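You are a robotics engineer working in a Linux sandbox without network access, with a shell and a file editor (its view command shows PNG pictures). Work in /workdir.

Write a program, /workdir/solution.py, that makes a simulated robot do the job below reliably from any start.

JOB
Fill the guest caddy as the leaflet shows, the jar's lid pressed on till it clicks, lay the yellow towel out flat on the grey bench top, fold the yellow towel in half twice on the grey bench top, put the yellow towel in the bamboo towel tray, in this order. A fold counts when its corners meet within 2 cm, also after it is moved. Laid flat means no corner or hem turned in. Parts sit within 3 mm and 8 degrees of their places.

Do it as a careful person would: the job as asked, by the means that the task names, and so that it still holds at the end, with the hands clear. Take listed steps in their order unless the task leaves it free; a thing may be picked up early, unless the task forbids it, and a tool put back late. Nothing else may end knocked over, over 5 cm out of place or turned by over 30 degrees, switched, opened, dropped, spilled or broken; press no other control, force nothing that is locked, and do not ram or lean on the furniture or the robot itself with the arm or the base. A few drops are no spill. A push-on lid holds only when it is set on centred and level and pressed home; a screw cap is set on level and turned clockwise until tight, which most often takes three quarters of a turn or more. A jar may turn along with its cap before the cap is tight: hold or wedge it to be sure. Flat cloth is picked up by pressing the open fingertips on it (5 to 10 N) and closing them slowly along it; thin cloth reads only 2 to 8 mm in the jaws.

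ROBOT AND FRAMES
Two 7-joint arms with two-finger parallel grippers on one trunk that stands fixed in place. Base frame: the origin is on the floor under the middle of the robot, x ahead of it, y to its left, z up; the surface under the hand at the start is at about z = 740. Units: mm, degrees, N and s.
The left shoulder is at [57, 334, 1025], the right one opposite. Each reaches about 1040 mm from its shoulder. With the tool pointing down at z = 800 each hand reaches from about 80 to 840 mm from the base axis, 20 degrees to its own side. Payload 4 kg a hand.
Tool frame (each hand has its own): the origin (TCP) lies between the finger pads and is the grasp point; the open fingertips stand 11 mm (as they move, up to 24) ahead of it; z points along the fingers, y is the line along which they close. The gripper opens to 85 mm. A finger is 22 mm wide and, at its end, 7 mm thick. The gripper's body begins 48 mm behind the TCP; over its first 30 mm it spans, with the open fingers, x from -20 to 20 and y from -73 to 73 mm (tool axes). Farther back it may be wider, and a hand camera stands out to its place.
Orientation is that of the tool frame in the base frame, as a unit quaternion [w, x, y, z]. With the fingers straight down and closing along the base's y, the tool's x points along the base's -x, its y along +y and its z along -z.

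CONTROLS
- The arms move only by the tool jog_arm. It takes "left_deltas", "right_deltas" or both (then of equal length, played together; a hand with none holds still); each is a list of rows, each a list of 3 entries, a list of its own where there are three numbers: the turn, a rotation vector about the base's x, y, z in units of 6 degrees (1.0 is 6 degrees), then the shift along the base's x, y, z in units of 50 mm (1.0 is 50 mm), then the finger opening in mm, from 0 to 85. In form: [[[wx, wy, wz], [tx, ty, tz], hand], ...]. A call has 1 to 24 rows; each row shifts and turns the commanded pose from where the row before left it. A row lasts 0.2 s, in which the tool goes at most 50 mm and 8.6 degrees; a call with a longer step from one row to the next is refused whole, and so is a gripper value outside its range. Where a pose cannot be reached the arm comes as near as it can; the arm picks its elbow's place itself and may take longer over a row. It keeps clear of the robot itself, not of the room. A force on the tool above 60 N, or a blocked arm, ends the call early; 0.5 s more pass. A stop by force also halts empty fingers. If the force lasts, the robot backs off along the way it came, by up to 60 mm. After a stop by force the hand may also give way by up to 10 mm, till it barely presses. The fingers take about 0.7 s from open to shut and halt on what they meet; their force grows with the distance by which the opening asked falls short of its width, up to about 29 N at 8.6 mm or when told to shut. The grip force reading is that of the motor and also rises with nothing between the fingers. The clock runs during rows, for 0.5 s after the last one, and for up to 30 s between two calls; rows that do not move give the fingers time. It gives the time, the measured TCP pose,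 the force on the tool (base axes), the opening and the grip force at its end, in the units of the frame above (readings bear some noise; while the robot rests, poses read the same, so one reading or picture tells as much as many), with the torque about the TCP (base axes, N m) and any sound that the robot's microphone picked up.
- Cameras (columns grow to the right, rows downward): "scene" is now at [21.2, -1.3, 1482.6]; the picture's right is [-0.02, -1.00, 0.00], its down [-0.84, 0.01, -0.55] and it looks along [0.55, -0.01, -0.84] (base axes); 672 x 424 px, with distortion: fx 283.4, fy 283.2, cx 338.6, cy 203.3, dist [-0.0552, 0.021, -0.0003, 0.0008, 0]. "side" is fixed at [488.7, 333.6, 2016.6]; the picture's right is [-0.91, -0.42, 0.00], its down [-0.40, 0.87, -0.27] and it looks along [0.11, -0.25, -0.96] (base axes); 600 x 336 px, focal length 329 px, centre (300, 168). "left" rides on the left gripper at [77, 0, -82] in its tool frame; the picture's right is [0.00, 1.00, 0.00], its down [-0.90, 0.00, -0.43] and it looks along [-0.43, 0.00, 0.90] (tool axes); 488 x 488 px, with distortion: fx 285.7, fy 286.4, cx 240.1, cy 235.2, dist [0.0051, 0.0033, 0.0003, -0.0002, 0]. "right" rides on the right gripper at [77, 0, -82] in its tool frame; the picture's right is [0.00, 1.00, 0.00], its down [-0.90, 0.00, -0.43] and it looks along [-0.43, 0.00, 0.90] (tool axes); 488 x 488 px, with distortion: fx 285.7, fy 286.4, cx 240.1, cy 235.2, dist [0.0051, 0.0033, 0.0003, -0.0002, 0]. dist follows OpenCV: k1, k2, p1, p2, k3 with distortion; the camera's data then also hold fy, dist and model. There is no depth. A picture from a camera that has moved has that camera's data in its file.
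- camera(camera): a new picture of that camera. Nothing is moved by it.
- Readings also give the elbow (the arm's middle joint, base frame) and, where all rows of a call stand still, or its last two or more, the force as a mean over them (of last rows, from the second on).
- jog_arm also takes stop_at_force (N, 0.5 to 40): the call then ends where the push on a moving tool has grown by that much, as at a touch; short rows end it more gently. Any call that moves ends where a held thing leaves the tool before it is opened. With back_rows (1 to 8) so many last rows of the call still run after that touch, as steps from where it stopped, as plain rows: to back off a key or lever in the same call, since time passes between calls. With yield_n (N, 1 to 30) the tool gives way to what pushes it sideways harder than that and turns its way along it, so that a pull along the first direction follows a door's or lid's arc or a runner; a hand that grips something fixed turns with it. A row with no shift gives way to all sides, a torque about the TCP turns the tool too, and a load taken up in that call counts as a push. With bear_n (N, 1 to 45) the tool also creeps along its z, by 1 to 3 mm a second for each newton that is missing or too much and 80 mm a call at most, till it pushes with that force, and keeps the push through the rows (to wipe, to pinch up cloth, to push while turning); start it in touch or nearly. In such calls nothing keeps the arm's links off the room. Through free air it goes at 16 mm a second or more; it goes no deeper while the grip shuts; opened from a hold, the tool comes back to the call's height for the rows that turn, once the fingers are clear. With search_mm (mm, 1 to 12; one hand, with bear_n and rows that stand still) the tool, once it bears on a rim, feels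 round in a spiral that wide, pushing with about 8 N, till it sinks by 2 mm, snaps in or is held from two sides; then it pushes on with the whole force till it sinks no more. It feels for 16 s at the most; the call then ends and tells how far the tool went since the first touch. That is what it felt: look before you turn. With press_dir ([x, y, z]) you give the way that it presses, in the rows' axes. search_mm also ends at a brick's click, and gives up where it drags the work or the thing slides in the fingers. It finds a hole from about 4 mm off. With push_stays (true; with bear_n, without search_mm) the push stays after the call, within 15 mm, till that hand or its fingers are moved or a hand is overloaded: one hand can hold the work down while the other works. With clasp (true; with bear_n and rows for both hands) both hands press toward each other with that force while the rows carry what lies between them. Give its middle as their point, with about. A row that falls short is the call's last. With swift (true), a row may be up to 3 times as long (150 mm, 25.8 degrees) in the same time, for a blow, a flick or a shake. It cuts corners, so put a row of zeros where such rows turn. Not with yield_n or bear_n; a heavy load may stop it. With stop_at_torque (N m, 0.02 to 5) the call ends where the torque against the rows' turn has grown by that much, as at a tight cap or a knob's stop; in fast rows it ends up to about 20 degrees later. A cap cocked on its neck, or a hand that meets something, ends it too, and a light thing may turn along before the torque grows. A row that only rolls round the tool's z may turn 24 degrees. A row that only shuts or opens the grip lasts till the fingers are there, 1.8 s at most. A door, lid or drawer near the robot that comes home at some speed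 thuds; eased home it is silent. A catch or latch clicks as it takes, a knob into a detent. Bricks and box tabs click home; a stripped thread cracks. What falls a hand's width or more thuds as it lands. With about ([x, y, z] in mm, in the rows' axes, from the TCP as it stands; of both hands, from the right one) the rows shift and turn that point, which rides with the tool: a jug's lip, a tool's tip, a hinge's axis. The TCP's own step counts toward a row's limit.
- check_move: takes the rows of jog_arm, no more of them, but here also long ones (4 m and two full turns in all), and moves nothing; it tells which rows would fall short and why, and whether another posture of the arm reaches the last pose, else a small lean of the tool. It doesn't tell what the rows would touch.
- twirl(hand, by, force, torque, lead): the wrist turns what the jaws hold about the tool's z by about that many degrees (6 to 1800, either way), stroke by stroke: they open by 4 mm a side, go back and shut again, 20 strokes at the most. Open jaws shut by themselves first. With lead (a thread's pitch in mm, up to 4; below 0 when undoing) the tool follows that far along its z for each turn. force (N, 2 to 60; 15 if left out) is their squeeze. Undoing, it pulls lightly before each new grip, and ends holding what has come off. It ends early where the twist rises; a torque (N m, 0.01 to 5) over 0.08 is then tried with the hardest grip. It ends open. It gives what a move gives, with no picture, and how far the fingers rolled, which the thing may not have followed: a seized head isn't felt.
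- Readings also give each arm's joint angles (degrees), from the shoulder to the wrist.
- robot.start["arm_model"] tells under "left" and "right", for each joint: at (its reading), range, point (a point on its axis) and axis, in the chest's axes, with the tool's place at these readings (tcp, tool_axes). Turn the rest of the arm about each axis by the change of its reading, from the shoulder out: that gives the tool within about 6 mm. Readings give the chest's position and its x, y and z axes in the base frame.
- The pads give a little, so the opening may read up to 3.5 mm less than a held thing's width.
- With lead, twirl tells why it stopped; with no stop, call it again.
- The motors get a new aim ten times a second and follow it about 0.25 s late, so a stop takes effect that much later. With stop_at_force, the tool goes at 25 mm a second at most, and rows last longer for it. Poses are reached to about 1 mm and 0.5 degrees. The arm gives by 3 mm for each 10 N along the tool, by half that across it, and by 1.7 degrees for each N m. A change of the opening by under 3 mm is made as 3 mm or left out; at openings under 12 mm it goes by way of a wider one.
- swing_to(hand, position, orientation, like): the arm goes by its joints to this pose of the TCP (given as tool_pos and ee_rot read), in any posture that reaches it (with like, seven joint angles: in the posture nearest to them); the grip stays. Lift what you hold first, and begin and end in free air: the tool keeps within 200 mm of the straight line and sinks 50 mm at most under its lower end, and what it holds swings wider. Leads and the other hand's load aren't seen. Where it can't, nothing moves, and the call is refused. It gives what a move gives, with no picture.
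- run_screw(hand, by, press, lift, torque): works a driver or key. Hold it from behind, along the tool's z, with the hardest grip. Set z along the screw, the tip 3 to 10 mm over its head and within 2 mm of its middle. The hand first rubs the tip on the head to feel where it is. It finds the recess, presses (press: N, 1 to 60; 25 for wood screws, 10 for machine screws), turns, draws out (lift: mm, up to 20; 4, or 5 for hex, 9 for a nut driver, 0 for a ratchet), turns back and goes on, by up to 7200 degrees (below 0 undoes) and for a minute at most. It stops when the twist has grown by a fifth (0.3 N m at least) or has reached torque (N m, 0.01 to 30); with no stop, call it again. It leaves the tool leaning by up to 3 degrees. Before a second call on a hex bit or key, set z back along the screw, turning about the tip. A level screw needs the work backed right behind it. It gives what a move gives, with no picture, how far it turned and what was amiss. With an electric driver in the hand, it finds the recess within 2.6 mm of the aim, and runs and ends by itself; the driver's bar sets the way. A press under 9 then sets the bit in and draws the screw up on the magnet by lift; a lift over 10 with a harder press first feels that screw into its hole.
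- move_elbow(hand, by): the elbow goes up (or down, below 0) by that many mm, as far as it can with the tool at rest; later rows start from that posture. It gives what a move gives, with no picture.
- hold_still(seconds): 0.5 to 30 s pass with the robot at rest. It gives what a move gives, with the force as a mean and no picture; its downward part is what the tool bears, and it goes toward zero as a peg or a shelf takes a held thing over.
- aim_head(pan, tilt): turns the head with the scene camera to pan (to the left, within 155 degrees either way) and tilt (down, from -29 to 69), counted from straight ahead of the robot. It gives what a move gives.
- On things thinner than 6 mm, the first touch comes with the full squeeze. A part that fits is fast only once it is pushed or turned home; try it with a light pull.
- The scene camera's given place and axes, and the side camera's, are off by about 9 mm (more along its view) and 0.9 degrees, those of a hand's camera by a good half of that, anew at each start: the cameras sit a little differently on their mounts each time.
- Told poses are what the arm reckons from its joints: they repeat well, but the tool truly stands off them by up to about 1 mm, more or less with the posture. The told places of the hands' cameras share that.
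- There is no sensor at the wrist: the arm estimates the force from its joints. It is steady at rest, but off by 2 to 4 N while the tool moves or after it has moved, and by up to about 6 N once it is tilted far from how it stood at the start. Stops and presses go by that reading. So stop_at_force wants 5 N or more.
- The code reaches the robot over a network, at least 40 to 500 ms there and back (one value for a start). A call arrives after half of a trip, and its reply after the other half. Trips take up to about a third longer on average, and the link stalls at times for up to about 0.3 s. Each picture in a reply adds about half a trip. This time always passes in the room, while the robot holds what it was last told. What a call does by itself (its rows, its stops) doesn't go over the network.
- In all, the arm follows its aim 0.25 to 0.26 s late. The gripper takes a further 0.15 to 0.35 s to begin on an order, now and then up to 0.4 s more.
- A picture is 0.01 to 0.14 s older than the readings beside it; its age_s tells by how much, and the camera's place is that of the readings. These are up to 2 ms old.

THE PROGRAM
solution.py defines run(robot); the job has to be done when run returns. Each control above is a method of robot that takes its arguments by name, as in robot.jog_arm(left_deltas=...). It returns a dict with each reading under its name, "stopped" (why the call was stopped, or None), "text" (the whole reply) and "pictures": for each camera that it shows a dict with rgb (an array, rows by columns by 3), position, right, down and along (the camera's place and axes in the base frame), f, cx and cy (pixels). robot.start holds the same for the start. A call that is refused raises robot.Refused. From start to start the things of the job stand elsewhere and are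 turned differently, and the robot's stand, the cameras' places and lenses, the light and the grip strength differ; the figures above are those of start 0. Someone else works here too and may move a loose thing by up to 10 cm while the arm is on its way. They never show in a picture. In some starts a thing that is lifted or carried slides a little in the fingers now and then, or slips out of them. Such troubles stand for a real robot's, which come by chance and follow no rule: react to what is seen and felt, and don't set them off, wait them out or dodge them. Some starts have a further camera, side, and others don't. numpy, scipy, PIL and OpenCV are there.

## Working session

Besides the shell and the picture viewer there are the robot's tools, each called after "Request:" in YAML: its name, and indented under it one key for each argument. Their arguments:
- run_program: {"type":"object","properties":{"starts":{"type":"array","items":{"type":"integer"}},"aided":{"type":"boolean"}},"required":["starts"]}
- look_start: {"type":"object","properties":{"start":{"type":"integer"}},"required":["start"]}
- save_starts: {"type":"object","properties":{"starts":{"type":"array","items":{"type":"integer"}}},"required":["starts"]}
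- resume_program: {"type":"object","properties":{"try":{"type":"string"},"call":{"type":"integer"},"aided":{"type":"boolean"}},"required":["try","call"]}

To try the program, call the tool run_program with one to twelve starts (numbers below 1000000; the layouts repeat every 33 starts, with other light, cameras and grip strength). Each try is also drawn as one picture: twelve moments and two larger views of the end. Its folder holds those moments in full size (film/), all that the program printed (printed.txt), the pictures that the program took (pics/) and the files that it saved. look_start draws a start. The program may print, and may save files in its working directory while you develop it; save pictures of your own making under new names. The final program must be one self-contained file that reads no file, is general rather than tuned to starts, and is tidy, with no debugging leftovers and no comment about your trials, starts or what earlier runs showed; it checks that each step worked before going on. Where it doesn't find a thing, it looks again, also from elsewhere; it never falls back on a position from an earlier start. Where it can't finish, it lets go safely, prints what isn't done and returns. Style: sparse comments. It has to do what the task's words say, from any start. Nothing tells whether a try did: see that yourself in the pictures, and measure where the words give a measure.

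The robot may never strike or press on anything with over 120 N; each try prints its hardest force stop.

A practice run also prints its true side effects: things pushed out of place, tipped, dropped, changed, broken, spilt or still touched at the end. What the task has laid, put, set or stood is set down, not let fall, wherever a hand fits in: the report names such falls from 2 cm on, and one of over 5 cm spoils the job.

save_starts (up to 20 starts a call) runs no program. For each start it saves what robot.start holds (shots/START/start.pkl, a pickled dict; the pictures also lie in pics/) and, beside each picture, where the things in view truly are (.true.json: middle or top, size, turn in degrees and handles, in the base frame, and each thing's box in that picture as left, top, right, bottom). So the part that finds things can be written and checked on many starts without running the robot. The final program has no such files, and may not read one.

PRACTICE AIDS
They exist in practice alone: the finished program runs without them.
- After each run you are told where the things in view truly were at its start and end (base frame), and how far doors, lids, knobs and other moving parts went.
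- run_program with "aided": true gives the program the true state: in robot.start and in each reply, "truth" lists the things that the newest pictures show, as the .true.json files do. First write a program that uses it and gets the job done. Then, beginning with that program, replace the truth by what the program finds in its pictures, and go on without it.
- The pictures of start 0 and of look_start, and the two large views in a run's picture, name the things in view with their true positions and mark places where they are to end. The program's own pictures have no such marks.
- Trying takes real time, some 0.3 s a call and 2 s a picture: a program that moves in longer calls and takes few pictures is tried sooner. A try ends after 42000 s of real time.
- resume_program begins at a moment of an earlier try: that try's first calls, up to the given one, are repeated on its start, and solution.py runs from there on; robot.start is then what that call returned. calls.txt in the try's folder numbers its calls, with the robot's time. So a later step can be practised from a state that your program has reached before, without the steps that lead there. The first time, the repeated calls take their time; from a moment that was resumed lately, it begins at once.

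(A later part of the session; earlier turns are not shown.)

Request:
run_program:
  starts: [1006,1021,991,992,994,995,997,999,1000,1003,1009,1012]
  aided: true

```text
start 1006: the program ran to its end; ended at 982 s after 457 calls; force stops 0; side effects: none; picture: runs/075_start1006/film.png
truly, at the start (base frame, mm): walnut guest caddy middle [661.0, 36.0, 753.0], turned -7.0 degrees; green shampoo bottle middle [775.0, 300.0, 786.0], turned -90.0 degrees; yellow conditioner bottle middle [775.0, 390.0, 786.0], turned -90.0 degrees; blue shower gel bottle middle [775.0, 255.0, 786.0], turned -90.0 degrees; pink body milk bottle middle [775.0, 345.0, 786.0], turned -90.0 degrees; cotton pad jar middle [705.0, 370.0, 769.0], turned -90.0 degrees; white tumbler middle [705.0, 275.0, 785.0], turned -90.0 degrees; guest soap dish middle [572.0, 358.0, 754.0], turned -90.0 degrees; lavender soap bar middle [638.0, 365.0, 758.0], turned -90.0 degrees; wooden jar lid middle [635.0, 275.0, 754.0], turned -90.0 degrees; yellow towel middle [690.0, -209.0, 761.0], its own corners [[676.0, -97.0, 746.0], [591.0, -193.0, 759.0], [571.0, -324.0, 746.0], [766.0, -149.0, 763.0]], 26% lying open; grey bench top top [650.0, -110.0, 740.0], turned -90.0 degrees; bamboo towel tray top [680.0, -550.0, 746.0], turned -90.0 degrees; cream toiletries tray middle [670.0, 320.0, 746.0], turned -90.0 degrees
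truly, at the end (base frame, mm): walnut guest caddy middle [662.0, 32.0, 753.0], turned -9.0 degrees; green shampoo bottle middle [613.0, 110.0, 788.0], turned -114.0 degrees; yellow conditioner bottle middle [653.0, 104.0, 788.0], turned -144.0 degrees; blue shower gel bottle middle [693.0, 98.0, 788.0], turned -114.0 degrees; pink body milk bottle middle [732.0, 91.0, 788.0], turned -130.0 degrees; cotton pad jar middle [624.0, 45.0, 771.0], turned -83.0 degrees; white tumbler middle [703.0, 34.0, 787.0], turned -82.0 degrees; guest soap dish middle [653.0, -28.0, 756.0], turned 171.0 degrees; lavender soap bar middle [653.0, -27.0, 765.0], turned 171.0 degrees; wooden jar lid middle [624.0, 45.0, 796.0], turned -95.0 degrees; yellow towel middle [687.0, -553.0, 758.0], its own corners [[592.0, -488.0, 749.0], [586.0, -496.0, 766.0], [595.0, -476.0, 762.0], [597.0, -480.0, 751.0]], 27% lying open; grey bench top top [650.0, -110.0, 740.0], turned -90.0 degrees; bamboo towel tray top [680.0, -550.0, 746.0], turned -90.0 degrees; bamboo towel tray middle [680.0, -550.0, 754.0], turned -90.0 degrees; cream toiletries tray middle [674.0, 313.0, 746.0], turned -90.0 degrees

start 1021: the program ran to its end; ended at 757 s after 372 calls; force stops 0; side effects: none; picture: runs/075_start1021/film.png
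truly, at the start (base frame, mm): walnut guest caddy middle [523.0, 94.0, 753.0], turned 28.0 degrees; green shampoo bottle middle [730.0, 366.0, 786.0], turned -88.0 degrees; yellow conditioner bottle middle [728.0, 456.0, 786.0], turned -88.0 degrees; blue shower gel bottle middle [732.0, 321.0, 786.0], turned -88.0 degrees; pink body milk bottle middle [729.0, 411.0, 786.0], turned -88.0 degrees; cotton pad jar middle [658.0, 434.0, 769.0], turned -88.0 degrees; white tumbler middle [661.0, 339.0, 785.0], turned -88.0 degrees; guest soap dish middle [526.0, 418.0, 754.0], turned -88.0 degrees; lavender soap bar middle [592.0, 427.0, 758.0], turned -88.0 degrees; wooden jar lid middle [591.0, 337.0, 754.0], turned -88.0 degrees; yellow towel middle [689.0, -174.0, 762.0], its own corners [[642.0, -73.0, 750.0], [616.0, -198.0, 746.0], [614.0, -325.0, 744.0], [716.0, -89.0, 775.0]], 26% lying open; grey bench top top [600.0, -60.0, 740.0], turned -90.0 degrees; bamboo towel tray top [630.0, -500.0, 746.0], turned -90.0 degrees; cream toiletries tray middle [625.0, 383.0, 746.0], turned -88.0 degrees; bamboo towel tray middle [630.0, -500.0, 754.0], turned -90.0 degrees; guest caddy leaflet middle [887.0, 172.0, 873.0], turned -91.0 degrees
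truly, at the end (base frame, mm): walnut guest caddy middle [521.0, 95.0, 753.0], turned 23.0 degrees; green shampoo bottle middle [438.0, 136.0, 788.0], turned -20.0 degrees; yellow conditioner bottle middle [475.0, 151.0, 788.0], turned -141.0 degrees; blue shower gel bottle middle [513.0, 167.0, 788.0], turned -78.0 degrees; pink body milk bottle middle [549.0, 184.0, 788.0], turned -94.0 degrees; cotton pad jar middle [483.0, 86.0, 771.0], turned -80.0 degrees; white tumbler middle [555.0, 118.0, 787.0], turned -90.0 degrees; guest soap dish middle [544.0, 40.0, 756.0], turned 23.0 degrees; lavender soap bar middle [546.0, 42.0, 765.0], turned -156.0 degrees; wooden jar lid middle [483.0, 86.0, 796.0], turned -80.0 degrees; yellow towel middle [630.0, -499.0, 757.0], its own corners [[534.0, -435.0, 749.0], [531.0, -446.0, 766.0], [535.0, -424.0, 763.0], [535.0, -425.0, 755.0]], 28% lying open; grey bench top top [600.0, -60.0, 740.0], turned -90.0 degrees; bamboo towel tray top [630.0, -500.0, 746.0], turned -90.0 degrees; bamboo towel tray middle [630.0, -500.0, 754.0], turned -90.0 degrees; cream toiletries tray middle [625.0, 383.0, 746.0], turned -88.0 degrees

start 991: the program ran to its end; ended at 488 s after 188 calls; force stops 0; side effects: none; picture: runs/075_start991/film.png
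truly, at the start (base frame, mm): walnut guest caddy middle [639.0, 139.0, 753.0], turned 8.0 degrees; green shampoo bottle middle [730.0, 423.0, 786.0], turned -87.0 degrees; yellow conditioner bottle middle [725.0, 513.0, 786.0], turned -87.0 degrees; blue shower gel bottle middle [732.0, 378.0, 786.0], turned -87.0 degrees; pink body milk bottle middle [727.0, 468.0, 786.0], turned -87.0 degrees; cotton pad jar middle [656.0, 489.0, 769.0], turned -87.0 degrees; white tumbler middle [661.0, 394.0, 785.0], turned -87.0 degrees; guest soap dish middle [524.0, 470.0, 754.0], turned -87.0 degrees; lavender soap bar middle [589.0, 481.0, 758.0], turned -87.0 degrees; wooden jar lid middle [591.0, 391.0, 754.0], turned -87.0 degrees; yellow towel middle [624.0, -106.0, 762.0], its own corners [[634.0, 0.0, 743.0], [542.0, -96.0, 749.0], [490.0, -200.0, 747.0], [690.0, -43.0, 762.0]], 26% lying open; grey bench top top [600.0, -10.0, 740.0], turned -90.0 degrees; bamboo towel tray top [630.0, -450.0, 746.0], turned -90.0 degrees; cream toiletries tray middle [624.0, 437.0, 746.0], turned -87.0 degrees
truly, at the end (base frame, mm): walnut guest caddy middle [639.0, 139.0, 753.0], turned 8.0 degrees; green shampoo bottle middle [730.0, 423.0, 786.0], turned -87.0 degrees; yellow conditioner bottle middle [725.0, 513.0, 786.0], turned -87.0 degrees; blue shower gel bottle middle [732.0, 378.0, 786.0], turned -87.0 degrees; pink body milk bottle middle [727.0, 468.0, 786.0], turned -87.0 degrees; cotton pad jar middle [656.0, 489.0, 769.0], turned -87.0 degrees; white tumbler middle [661.0, 394.0, 785.0], turned -87.0 degrees; guest soap dish middle [524.0, 470.0, 754.0], turned -87.0 degrees; lavender soap bar middle [589.0, 481.0, 758.0], turned -87.0 degrees; wooden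 jar lid middle [591.0, 391.0, 754.0], turned -87.0 degrees; yellow towel middle [632.0, -446.0, 758.0], its own corners [[544.0, -387.0, 749.0], [530.0, -382.0, 765.0], [536.0, -373.0, 760.0], [547.0, -370.0, 755.0]], 27% lying open; grey bench top top [600.0, -10.0, 740.0], turned -90.0 degrees; bamboo towel tray top [630.0, -450.0, 746.0], turned -90.0 degrees; bamboo towel tray middle [630.0, -450.0, 754.0], turned -90.0 degrees; cream toiletries tray middle [624.0, 437.0, 746.0], turned -87.0 degrees

start 992: the program ran to its end; ended at 470 s after 186 calls; force stops 0; side effects: none; picture: runs/075_start992/film.png
truly, at the start (base frame, mm): walnut guest caddy middle [603.0, 138.0, 753.0], turned -1.0 degrees; green shampoo bottle middle [726.0, 401.0, 786.0], turned -94.0 degrees; yellow conditioner bottle middle [732.0, 491.0, 786.0], turned -94.0 degrees; blue shower gel bottle middle [723.0, 357.0, 786.0], turned -94.0 degrees; pink body milk bottle middle [729.0, 446.0, 786.0], turned -94.0 degrees; cotton pad jar middle [661.0, 476.0, 769.0], turned -94.0 degrees; white tumbler middle [655.0, 381.0, 785.0], turned -94.0 degrees; guest soap dish middle [528.0, 473.0, 754.0], turned -94.0 degrees; lavender soap bar middle [594.0, 475.0, 758.0], turned -94.0 degrees; wooden jar lid middle [585.0, 386.0, 754.0], turned -94.0 degrees; yellow towel middle [726.0, -122.0, 761.0], its own corners [[673.0, -24.0, 748.0], [654.0, -162.0, 756.0], [656.0, -275.0, 746.0], [750.0, -48.0, 758.0]], 26% lying open; grey bench top top [600.0, -10.0, 740.0], turned -90.0 degrees; bamboo towel tray top [630.0, -450.0, 746.0], turned -90.0 degrees; cream toiletries tray middle [623.0, 428.0, 746.0], turned -94.0 degrees
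truly, at the end (base frame, mm): walnut guest caddy middle [603.0, 138.0, 753.0], turned -1.0 degrees; green shampoo bottle middle [726.0, 401.0, 786.0], turned -94.0 degrees; yellow conditioner bottle middle [732.0, 491.0, 786.0], turned -94.0 degrees; blue shower gel bottle middle [723.0, 357.0, 786.0], turned -94.0 degrees; pink body milk bottle middle [729.0, 446.0, 786.0], turned -94.0 degrees; cotton pad jar middle [661.0, 476.0, 769.0], turned -94.0 degrees; white tumbler middle [655.0, 381.0, 785.0], turned -94.0 degrees; guest soap dish middle [528.0, 473.0, 754.0], turned -94.0 degrees; lavender soap bar middle [594.0, 475.0, 758.0], turned -94.0 degrees; wooden jar lid middle [585.0, 386.0, 754.0], turned -94.0 degrees; yellow towel middle [629.0, -449.0, 758.0], its own corners [[537.0, -390.0, 749.0], [524.0, -392.0, 765.0], [534.0, -374.0, 761.0], [535.0, -377.0, 754.0]], 28% lying open; grey bench top top [600.0, -10.0, 740.0], turned -90.0 degrees; bamboo towel tray top [630.0, -450.0, 746.0], turned -90.0 degrees; bamboo towel tray middle [630.0, -450.0, 754.0], turned -90.0 degrees; cream toiletries tray middle [623.0, 428.0, 746.0], turned -94.0 degrees

start 994: the program ran to its end; ended at 456 s after 184 calls; force stops 0; side effects: none; picture: runs/075_start994/film.png
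truly, at the start (base frame, mm): walnut guest caddy middle [569.0, 158.0, 753.0], turned 158.0 degrees; green shampoo bottle middle [729.0, 414.0, 786.0], turned -92.0 degrees; yellow conditioner bottle middle [732.0, 504.0, 786.0], turned -92.0 degrees; blue shower gel bottle middle [728.0, 369.0, 786.0], turned -92.0 degrees; pink body milk bottle middle [731.0, 459.0, 786.0], turned -92.0 degrees; cotton pad jar middle [661.0, 487.0, 769.0], turned -92.0 degrees; white tumbler middle [673.0, 413.0, 785.0], turned -85.0 degrees; guest soap dish middle [528.0, 479.0, 754.0], turned -92.0 degrees; lavender soap bar middle [594.0, 484.0, 758.0], turned -92.0 degrees; wooden jar lid middle [589.0, 394.0, 754.0], turned -92.0 degrees; yellow towel middle [611.0, -77.0, 762.0], its own corners [[554.0, 22.0, 747.0], [543.0, -120.0, 756.0], [542.0, -227.0, 747.0], [637.0, 1.0, 769.0]], 26% lying open; grey bench top top [600.0, -10.0, 740.0], turned -90.0 degrees; bamboo towel tray top [630.0, -450.0, 746.0], turned -90.0 degrees; cream toiletries tray middle [625.0, 438.0, 746.0], turned -92.0 degrees; guest caddy leaflet middle [887.0, 179.0, 873.0], turned -88.0 degrees
truly, at the end (base frame, mm): walnut guest caddy middle [569.0, 158.0, 753.0], turned 158.0 degrees; green shampoo bottle middle [729.0, 414.0, 786.0], turned -92.0 degrees; yellow conditioner bottle middle [732.0, 504.0, 786.0], turned -92.0 degrees; blue shower gel bottle middle [728.0, 369.0, 786.0], turned -92.0 degrees; pink body milk bottle middle [731.0, 459.0, 786.0], turned -92.0 degrees; cotton pad jar middle [661.0, 487.0, 769.0], turned -92.0 degrees; white tumbler middle [673.0, 413.0, 785.0], turned -85.0 degrees; guest soap dish middle [528.0, 479.0, 754.0], turned -92.0 degrees; lavender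 soap bar middle [594.0, 484.0, 758.0], turned -92.0 degrees; wooden jar lid middle [589.0, 394.0, 754.0], turned -92.0 degrees; yellow towel middle [623.0, -449.0, 758.0], its own corners [[517.0, -393.0, 749.0], [536.0, -390.0, 770.0], [529.0, -376.0, 759.0], [534.0, -370.0, 755.0]], 28% lying open; grey bench top top [600.0, -10.0, 740.0], turned -90.0 degrees; bamboo towel tray top [630.0, -450.0, 746.0], turned -90.0 degrees; bamboo towel tray middle [630.0, -450.0, 754.0], turned -90.0 degrees; cream toiletries tray middle [625.0, 438.0, 746.0], turned -92.0 degrees

start 995: the program ran to its end; ended at 464 s after 185 calls; force stops 0; side effects: none; picture: runs/075_start995/film.png
truly, at the start (base frame, mm): walnut guest caddy middle [529.0, 145.0, 753.0], turned -112.0 degrees; green shampoo bottle middle [725.0, 400.0, 786.0], turned -90.0 degrees; yellow conditioner bottle middle [725.0, 490.0, 786.0], turned -90.0 degrees; blue shower gel bottle middle [725.0, 355.0, 786.0], turned -90.0 degrees; pink body milk bottle middle [725.0, 445.0, 786.0], turned -90.0 degrees; cotton pad jar middle [669.0, 443.0, 769.0], turned 75.0 degrees; white tumbler middle [655.0, 375.0, 785.0], turned -90.0 degrees; guest soap dish middle [522.0, 458.0, 754.0], turned -90.0 degrees; lavender soap bar middle [588.0, 465.0, 758.0], turned -90.0 degrees; wooden jar lid middle [585.0, 375.0, 754.0], turned -90.0 degrees; yellow towel middle [615.0, -117.0, 763.0], its own corners [[594.0, 1.0, 743.0], [533.0, -116.0, 754.0], [491.0, -220.0, 746.0], [659.0, -27.0, 766.0]], 26% lying open; grey bench top top [600.0, -10.0, 740.0], turned -90.0 degrees; bamboo towel tray top [630.0, -450.0, 746.0], turned -90.0 degrees; cream toiletries tray middle [620.0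, 420.0, 746.0], turned -90.0 degrees
truly, at the end (base frame, mm): walnut guest caddy middle [529.0, 145.0, 753.0], turned -112.0 degrees; green shampoo bottle middle [725.0, 400.0, 786.0], turned -90.0 degrees; yellow conditioner bottle middle [725.0, 490.0, 786.0], turned -90.0 degrees; blue shower gel bottle middle [725.0, 355.0, 786.0], turned -90.0 degrees; pink body milk bottle middle [725.0, 445.0, 786.0], turned -90.0 degrees; cotton pad jar middle [669.0, 443.0, 769.0], turned 75.0 degrees; white tumbler middle [655.0, 375.0, 785.0], turned -90.0 degrees; guest soap dish middle [522.0, 458.0, 754.0], turned -90.0 degrees; lavender soap bar middle [588.0, 465.0, 758.0], turned -90.0 degrees; wooden jar lid middle [585.0, 375.0, 754.0], turned -90.0 degrees; yellow towel middle [627.0, -452.0, 758.0], its own corners [[526.0, -394.0, 749.0], [525.0, -400.0, 766.0], [532.0, -379.0, 763.0], [533.0, -383.0, 756.0]], 27% lying open; grey bench top top [600.0, -10.0, 740.0], turned -90.0 degrees; bamboo towel tray top [630.0, -450.0, 746.0], turned -90.0 degrees; bamboo towel tray middle [630.0, -450.0, 754.0], turned -90.0 degrees; cream toiletries tray middle [620.0, 420.0, 746.0], turned -90.0 degrees

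start 997: the program ran to its end; ended at 524 s after 185 calls; force stops 0; side effects: none; picture: runs/075_start997/film.png
truly, at the start (base frame, mm): walnut guest caddy middle [608.0, 111.0, 753.0], turned -171.0 degrees; green shampoo bottle middle [742.0, 424.0, 786.0], turned -90.0 degrees; yellow conditioner bottle middle [742.0, 514.0, 786.0], turned -90.0 degrees; blue shower gel bottle middle [741.0, 379.0, 786.0], turned -90.0 degrees; pink body milk bottle middle [742.0, 469.0, 786.0], turned -90.0 degrees; cotton pad jar middle [672.0, 495.0, 769.0], turned -90.0 degrees; white tumbler middle [671.0, 400.0, 785.0], turned -90.0 degrees; guest soap dish middle [539.0, 484.0, 754.0], turned -90.0 degrees; lavender soap bar middle [605.0, 490.0, 758.0], turned -90.0 degrees; wooden jar lid middle [601.0, 400.0, 754.0], turned -90.0 degrees; yellow towel middle [739.0, -125.0, 763.0], its own corners [[710.0, -19.0, 752.0], [660.0, -134.0, 752.0], [640.0, -254.0, 747.0], [772.0, -46.0, 780.0]], 26% lying open; grey bench top top [600.0, -10.0, 740.0], turned -90.0 degrees; bamboo towel tray top [630.0, -450.0, 746.0], turned -90.0 degrees; cream toiletries tray middle [637.0, 445.0, 746.0], turned -90.0 degrees
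truly, at the end (base frame, mm): walnut guest caddy middle [608.0, 111.0, 753.0], turned -171.0 degrees; green shampoo bottle middle [742.0, 424.0, 786.0], turned -90.0 degrees; yellow conditioner bottle middle [742.0, 514.0, 786.0], turned -90.0 degrees; blue shower gel bottle middle [741.0, 379.0, 786.0], turned -90.0 degrees; pink body milk bottle middle [742.0, 469.0, 786.0], turned -90.0 degrees; cotton pad jar middle [672.0, 495.0, 769.0], turned -90.0 degrees; white tumbler middle [671.0, 400.0, 785.0], turned -90.0 degrees; guest soap dish middle [539.0, 484.0, 754.0], turned -90.0 degrees; lavender soap bar middle [605.0, 490.0, 758.0], turned -90.0 degrees; wooden jar lid middle [601.0, 400.0, 754.0], turned -90.0 degrees; yellow towel middle [629.0, -444.0, 757.0], its own corners [[541.0, -378.0, 749.0], [533.0, -382.0, 770.0], [540.0, -362.0, 759.0], [542.0, -363.0, 753.0]], 27% lying open; grey bench top top [600.0, -10.0, 740.0], turned -90.0 degrees; bamboo towel tray top [630.0, -450.0, 746.0], turned -90.0 degrees; bamboo towel tray middle [630.0, -450.0, 754.0], turned -90.0 degrees; cream toiletries tray middle [637.0, 445.0, 746.0], turned -90.0 degrees

start 999: the program ran to its end; ended at 490 s after 180 calls; force stops 0; side effects: none; picture: runs/075_start999/film.png
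truly, at the start (base frame, mm): walnut guest caddy middle [553.0, 152.0, 753.0], turned 177.0 degrees; green shampoo bottle middle [724.0, 414.0, 786.0], turned -93.0 degrees; yellow conditioner bottle middle [729.0, 504.0, 786.0], turned -93.0 degrees; blue shower gel bottle middle [722.0, 369.0, 786.0], turned -93.0 degrees; pink body milk bottle middle [726.0, 459.0, 786.0], turned -93.0 degrees; cotton pad jar middle [658.0, 487.0, 769.0], turned -93.0 degrees; white tumbler middle [653.0, 392.0, 785.0], turned -93.0 degrees; guest soap dish middle [524.0, 482.0, 754.0], turned -93.0 degrees; lavender soap bar middle [591.0, 486.0, 758.0], turned -93.0 degrees; wooden jar lid middle [583.0, 396.0, 754.0], turned -93.0 degrees; yellow towel middle [652.0, -84.0, 761.0], its own corners [[649.0, 27.0, 745.0], [567.0, -80.0, 747.0], [529.0, -192.0, 747.0], [699.0, 6.0, 768.0]], 26% lying open; grey bench top top [600.0, -10.0, 740.0], turned -90.0 degrees; bamboo towel tray top [630.0, -450.0, 746.0], turned -90.0 degrees; cream toiletries tray middle [620.0, 439.0, 746.0], turned -93.0 degrees
truly, at the end (base frame, mm): walnut guest caddy middle [553.0, 152.0, 753.0], turned 177.0 degrees; green shampoo bottle middle [724.0, 414.0, 786.0], turned -93.0 degrees; yellow conditioner bottle middle [729.0, 504.0, 786.0], turned -93.0 degrees; blue shower gel bottle middle [722.0, 369.0, 786.0], turned -93.0 degrees; pink body milk bottle middle [726.0, 459.0, 786.0], turned -93.0 degrees; cotton pad jar middle [658.0, 487.0, 769.0], turned -93.0 degrees; white tumbler middle [653.0, 392.0, 785.0], turned -93.0 degrees; guest soap dish middle [524.0, 482.0, 754.0], turned -93.0 degrees; lavender soap bar middle [591.0, 486.0, 758.0], turned -93.0 degrees; wooden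 jar lid middle [583.0, 396.0, 754.0], turned -93.0 degrees; yellow towel middle [622.0, -453.0, 759.0], its own corners [[519.0, -392.0, 749.0], [527.0, -389.0, 773.0], [531.0, -385.0, 762.0], [535.0, -374.0, 753.0]], 27% lying open; grey bench top top [600.0, -10.0, 740.0], turned -90.0 degrees; bamboo towel tray top [630.0, -450.0, 746.0], turned -90.0 degrees; bamboo towel tray middle [630.0, -450.0, 754.0], turned -90.0 degrees; cream toiletries tray middle [620.0, 439.0, 746.0], turned -93.0 degrees

start 1000: the program ran to its end; ended at 476 s after 189 calls; force stops 0; side effects: none; picture: runs/075_start1000/film.png
truly, at the start (base frame, mm): walnut guest caddy middle [636.0, 179.0, 753.0], turned 169.0 degrees; green shampoo bottle middle [725.0, 400.0, 786.0], turned -90.0 degrees; yellow conditioner bottle middle [725.0, 490.0, 786.0], turned -90.0 degrees; blue shower gel bottle middle [725.0, 355.0, 786.0], turned -90.0 degrees; pink body milk bottle middle [725.0, 445.0, 786.0], turned -90.0 degrees; cotton pad jar middle [655.0, 470.0, 769.0], turned -90.0 degrees; white tumbler middle [655.0, 375.0, 785.0], turned -90.0 degrees; guest soap dish middle [522.0, 458.0, 754.0], turned -90.0 degrees; lavender soap bar middle [588.0, 465.0, 758.0], turned -90.0 degrees; wooden jar lid middle [585.0, 375.0, 754.0], turned -90.0 degrees; yellow towel middle [741.0, -127.0, 762.0], its own corners [[725.0, -16.0, 745.0], [658.0, -133.0, 750.0], [632.0, -249.0, 747.0], [772.0, -33.0, 774.0]], 26% lying open; grey bench top top [600.0, -10.0, 740.0], turned -90.0 degrees; bamboo towel tray top [630.0, -450.0, 746.0], turned -90.0 degrees; cream toiletries tray middle [620.0, 420.0, 746.0], turned -90.0 degrees; bamboo towel tray middle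 [630.0, -450.0, 754.0], turned -90.0 degrees
truly, at the end (base frame, mm): walnut guest caddy middle [636.0, 179.0, 753.0], turned 169.0 degrees; green shampoo bottle middle [725.0, 400.0, 786.0], turned -90.0 degrees; yellow conditioner bottle middle [725.0, 490.0, 786.0], turned -90.0 degrees; blue shower gel bottle middle [725.0, 355.0, 786.0], turned -90.0 degrees; pink body milk bottle middle [725.0, 445.0, 786.0], turned -90.0 degrees; cotton pad jar middle [655.0, 470.0, 769.0], turned -90.0 degrees; white tumbler middle [655.0, 375.0, 785.0], turned -90.0 degrees; guest soap dish middle [522.0, 458.0, 754.0], turned -90.0 degrees; lavender soap bar middle [588.0, 465.0, 758.0], turned -90.0 degrees; wooden jar lid middle [585.0, 375.0, 754.0], turned -90.0 degrees; yellow towel middle [637.0, -446.0, 758.0], its own corners [[550.0, -380.0, 749.0], [542.0, -379.0, 766.0], [543.0, -372.0, 760.0], [551.0, -363.0, 751.0]], 27% lying open; grey bench top top [600.0, -10.0, 740.0], turned -90.0 degrees; bamboo towel tray top [630.0, -450.0, 746.0], turned -90.0 degrees; bamboo towel tray middle [630.0, -450.0, 754.0], turned -90.0 degrees; cream toiletries tray middle [620.0, 420.0, 746.0], turned -90.0 degrees

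start 1003: the program ran to its end; ended at 582 s after 211 calls; force stops 0; side effects: guest towel is still touched; picture: runs/075_start1003/film.png
truly, at the start (base frame, mm): walnut guest caddy middle [547.0, 138.0, 753.0], turned 172.0 degrees; green shampoo bottle middle [728.0, 413.0, 786.0], turned -88.0 degrees; yellow conditioner bottle middle [725.0, 503.0, 786.0], turned -88.0 degrees; blue shower gel bottle middle [729.0, 368.0, 786.0], turned -88.0 degrees; pink body milk bottle middle [727.0, 458.0, 786.0], turned -88.0 degrees; cotton pad jar middle [660.0, 462.0, 769.0], turned -112.0 degrees; white tumbler middle [659.0, 386.0, 785.0], turned -88.0 degrees; guest soap dish middle [523.0, 465.0, 754.0], turned -88.0 degrees; lavender soap bar middle [589.0, 474.0, 758.0], turned -88.0 degrees; wooden jar lid middle [589.0, 384.0, 754.0], turned -88.0 degrees; yellow towel middle [621.0, -93.0, 762.0], its own corners [[585.0, 12.0, 744.0], [546.0, -131.0, 757.0], [527.0, -234.0, 744.0], [652.0, -19.0, 766.0]], 26% lying open; grey bench top top [600.0, -10.0, 740.0], turned -90.0 degrees; bamboo towel tray top [630.0, -450.0, 746.0], turned -90.0 degrees; cream toiletries tray middle [622.0, 430.0, 746.0], turned -88.0 degrees
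truly, at the end (base frame, mm): walnut guest caddy middle [547.0, 138.0, 753.0], turned 172.0 degrees; green shampoo bottle middle [728.0, 413.0, 786.0], turned -88.0 degrees; yellow conditioner bottle middle [725.0, 503.0, 786.0], turned -88.0 degrees; blue shower gel bottle middle [729.0, 368.0, 786.0], turned -88.0 degrees; pink body milk bottle middle [727.0, 458.0, 786.0], turned -88.0 degrees; cotton pad jar middle [660.0, 462.0, 769.0], turned -112.0 degrees; white tumbler middle [659.0, 386.0, 785.0], turned -88.0 degrees; guest soap dish middle [523.0, 465.0, 754.0], turned -88.0 degrees; lavender soap bar middle [589.0, 474.0, 758.0], turned -88.0 degrees; wooden jar lid middle [589.0, 384.0, 754.0], turned -88.0 degrees; yellow towel middle [447.0, -159.0, 743.0], its own corners [[643.0, -11.0, 746.0], [645.0, -304.0, 743.0], [250.0, -310.0, 744.0], [247.0, -13.0, 744.0]], 100% lying open; grey bench top top [600.0, -10.0, 740.0], turned -90.0 degrees; bamboo towel tray top [630.0, -450.0, 746.0], turned -90.0 degrees; bamboo towel tray middle [630.0, -450.0, 754.0], turned -90.0 degrees
^^^^
  File "solution.py", line 2187, in _logged
    if r.get('time_s', 0) > CAP: raise RuntimeError('time cap')
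                                 ^^^^^^^^^^^^^^^^^^^^^^^^^^^^^^
RuntimeError: time cap

start 1009: the program ran to its end; ended at 421 s after 135 calls; force stops 0; side effects: none; picture: runs/075_start1009/film.png
truly, at the start (base frame, mm): walnut guest caddy middle [569.0, 148.0, 753.0], turned -85.0 degrees; green shampoo bottle middle [738.0, 399.0, 786.0], turned -89.0 degrees; yellow conditioner bottle middle [736.0, 489.0, 786.0], turned -89.0 degrees; blue shower gel bottle middle [739.0, 354.0, 786.0], turned -89.0 degrees; pink body milk bottle middle [737.0, 444.0, 786.0], turned -89.0 degrees; cotton pad jar middle [667.0, 468.0, 769.0], turned -89.0 degrees; white tumbler middle [669.0, 373.0, 785.0], turned -89.0 degrees; guest soap dish middle [534.0, 453.0, 754.0], turned -89.0 degrees; lavender soap bar middle [600.0, 462.0, 758.0], turned -89.0 degrees; wooden jar lid middle [599.0, 372.0, 754.0], turned -89.0 degrees; yellow towel middle [655.0, -97.0, 762.0], its own corners [[647.0, 17.0, 746.0], [574.0, -94.0, 752.0], [529.0, -202.0, 748.0], [718.0, -38.0, 757.0]], 26% lying open; grey bench top top [600.0, -10.0, 740.0], turned -90.0 degrees; bamboo towel tray top [630.0, -450.0, 746.0], turned -90.0 degrees; cream toiletries tray middle [633.0, 417.0, 746.0], turned -89.0 degrees
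truly, at the end (base frame, mm): walnut guest caddy middle [569.0, 148.0, 753.0], turned -85.0 degrees; green shampoo bottle middle [738.0, 399.0, 786.0], turned -89.0 degrees; yellow conditioner bottle middle [736.0, 489.0, 786.0], turned -89.0 degrees; blue shower gel bottle middle [739.0, 354.0, 786.0], turned -89.0 degrees; pink body milk bottle middle [737.0, 444.0, 786.0], turned -89.0 degrees; cotton pad jar middle [667.0, 468.0, 769.0], turned -89.0 degrees; white tumbler middle [669.0, 373.0, 785.0], turned -89.0 degrees; guest soap dish middle [534.0, 453.0, 754.0], turned -89.0 degrees; lavender soap bar middle [600.0, 462.0, 758.0], turned -89.0 degrees; wooden jar lid middle [599.0, 372.0, 754.0], turned -89.0 degrees; yellow towel middle [525.0, -145.0, 743.0], its own corners [[698.0, 0.0, 749.0], [724.0, -286.0, 743.0], [329.0, -295.0, 746.0], [330.0, 4.0, 743.0]], 98% lying open; grey bench top top [600.0, -10.0, 740.0], turned -90.0 degrees; bamboo towel tray top [630.0, -450.0, 746.0], turned -90.0 degrees; bamboo towel tray middle [630.0, -450.0, 754.0], turned -90.0 degrees; cream toiletries tray middle [633.0, 417.0, 746.0], turned -89.0 degrees
^^^^
  File "solution.py", line 2187, in _logged
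    if r.get('time_s', 0) > CAP: raise RuntimeError('time cap')
                                 ^^^^^^^^^^^^^^^^^^^^^^^^^^^^^^
RuntimeError: time cap

start 1012: the program ran to its end; ended at 552 s after 207 calls; force stops 0; side effects: none; picture: runs/075_start1012/film.png
truly, at the start (base frame, mm): walnut guest caddy middle [604.0, 169.0, 753.0], turned 139.0 degrees; green shampoo bottle middle [734.0, 418.0, 786.0], turned -89.0 degrees; yellow conditioner bottle middle [732.0, 508.0, 786.0], turned -89.0 degrees; blue shower gel bottle middle [735.0, 373.0, 786.0], turned -89.0 degrees; pink body milk bottle middle [733.0, 463.0, 786.0], turned -89.0 degrees; cotton pad jar middle [663.0, 458.0, 769.0], turned 4.0 degrees; white tumbler middle [665.0, 391.0, 785.0], turned -89.0 degrees; guest soap dish middle [530.0, 472.0, 754.0], turned -89.0 degrees; lavender soap bar middle [596.0, 480.0, 758.0], turned -89.0 degrees; wooden jar lid middle [595.0, 390.0, 754.0], turned -89.0 degrees; yellow towel middle [628.0, -92.0, 763.0], its own corners [[616.0, 18.0, 745.0], [537.0, -93.0, 773.0], [506.0, -199.0, 748.0], [713.0, -55.0, 769.0]], 24% lying open; grey bench top top [600.0, -10.0, 740.0], turned -90.0 degrees; bamboo towel tray top [630.0, -450.0, 746.0], turned -90.0 degrees; cream toiletries tray middle [629.0, 436.0, 746.0], turned -89.0 degrees; bamboo towel tray middle [630.0, -450.0, 754.0], turned -90.0 degrees
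truly, at the end (base frame, mm): walnut guest caddy middle [604.0, 169.0, 753.0], turned 139.0 degrees; green shampoo bottle middle [734.0, 418.0, 786.0], turned -89.0 degrees; yellow conditioner bottle middle [732.0, 508.0, 786.0], turned -89.0 degrees; blue shower gel bottle middle [735.0, 373.0, 786.0], turned -89.0 degrees; pink body milk bottle middle [733.0, 463.0, 786.0], turned -89.0 degrees; cotton pad jar middle [663.0, 458.0, 769.0], turned 4.0 degrees; white tumbler middle [665.0, 391.0, 785.0], turned -89.0 degrees; guest soap dish middle [530.0, 472.0, 754.0], turned -89.0 degrees; lavender soap bar middle [596.0, 480.0, 758.0], turned -89.0 degrees; wooden jar lid middle [595.0, 390.0, 754.0], turned -89.0 degrees; yellow towel middle [624.0, -455.0, 757.0], its own corners [[524.0, -389.0, 749.0], [525.0, -403.0, 765.0], [535.0, -379.0, 762.0], [526.0, -387.0, 755.0]], 26% lying open; grey bench top top [600.0, -10.0, 740.0], turned -90.0 degrees; bamboo towel tray top [630.0, -450.0, 746.0], turned -90.0 degrees; bamboo towel tray middle [630.0, -450.0, 754.0], turned -90.0 degrees; cream toiletries tray middle [629.0, 436.0, 746.0], turned -89.0 degrees
```

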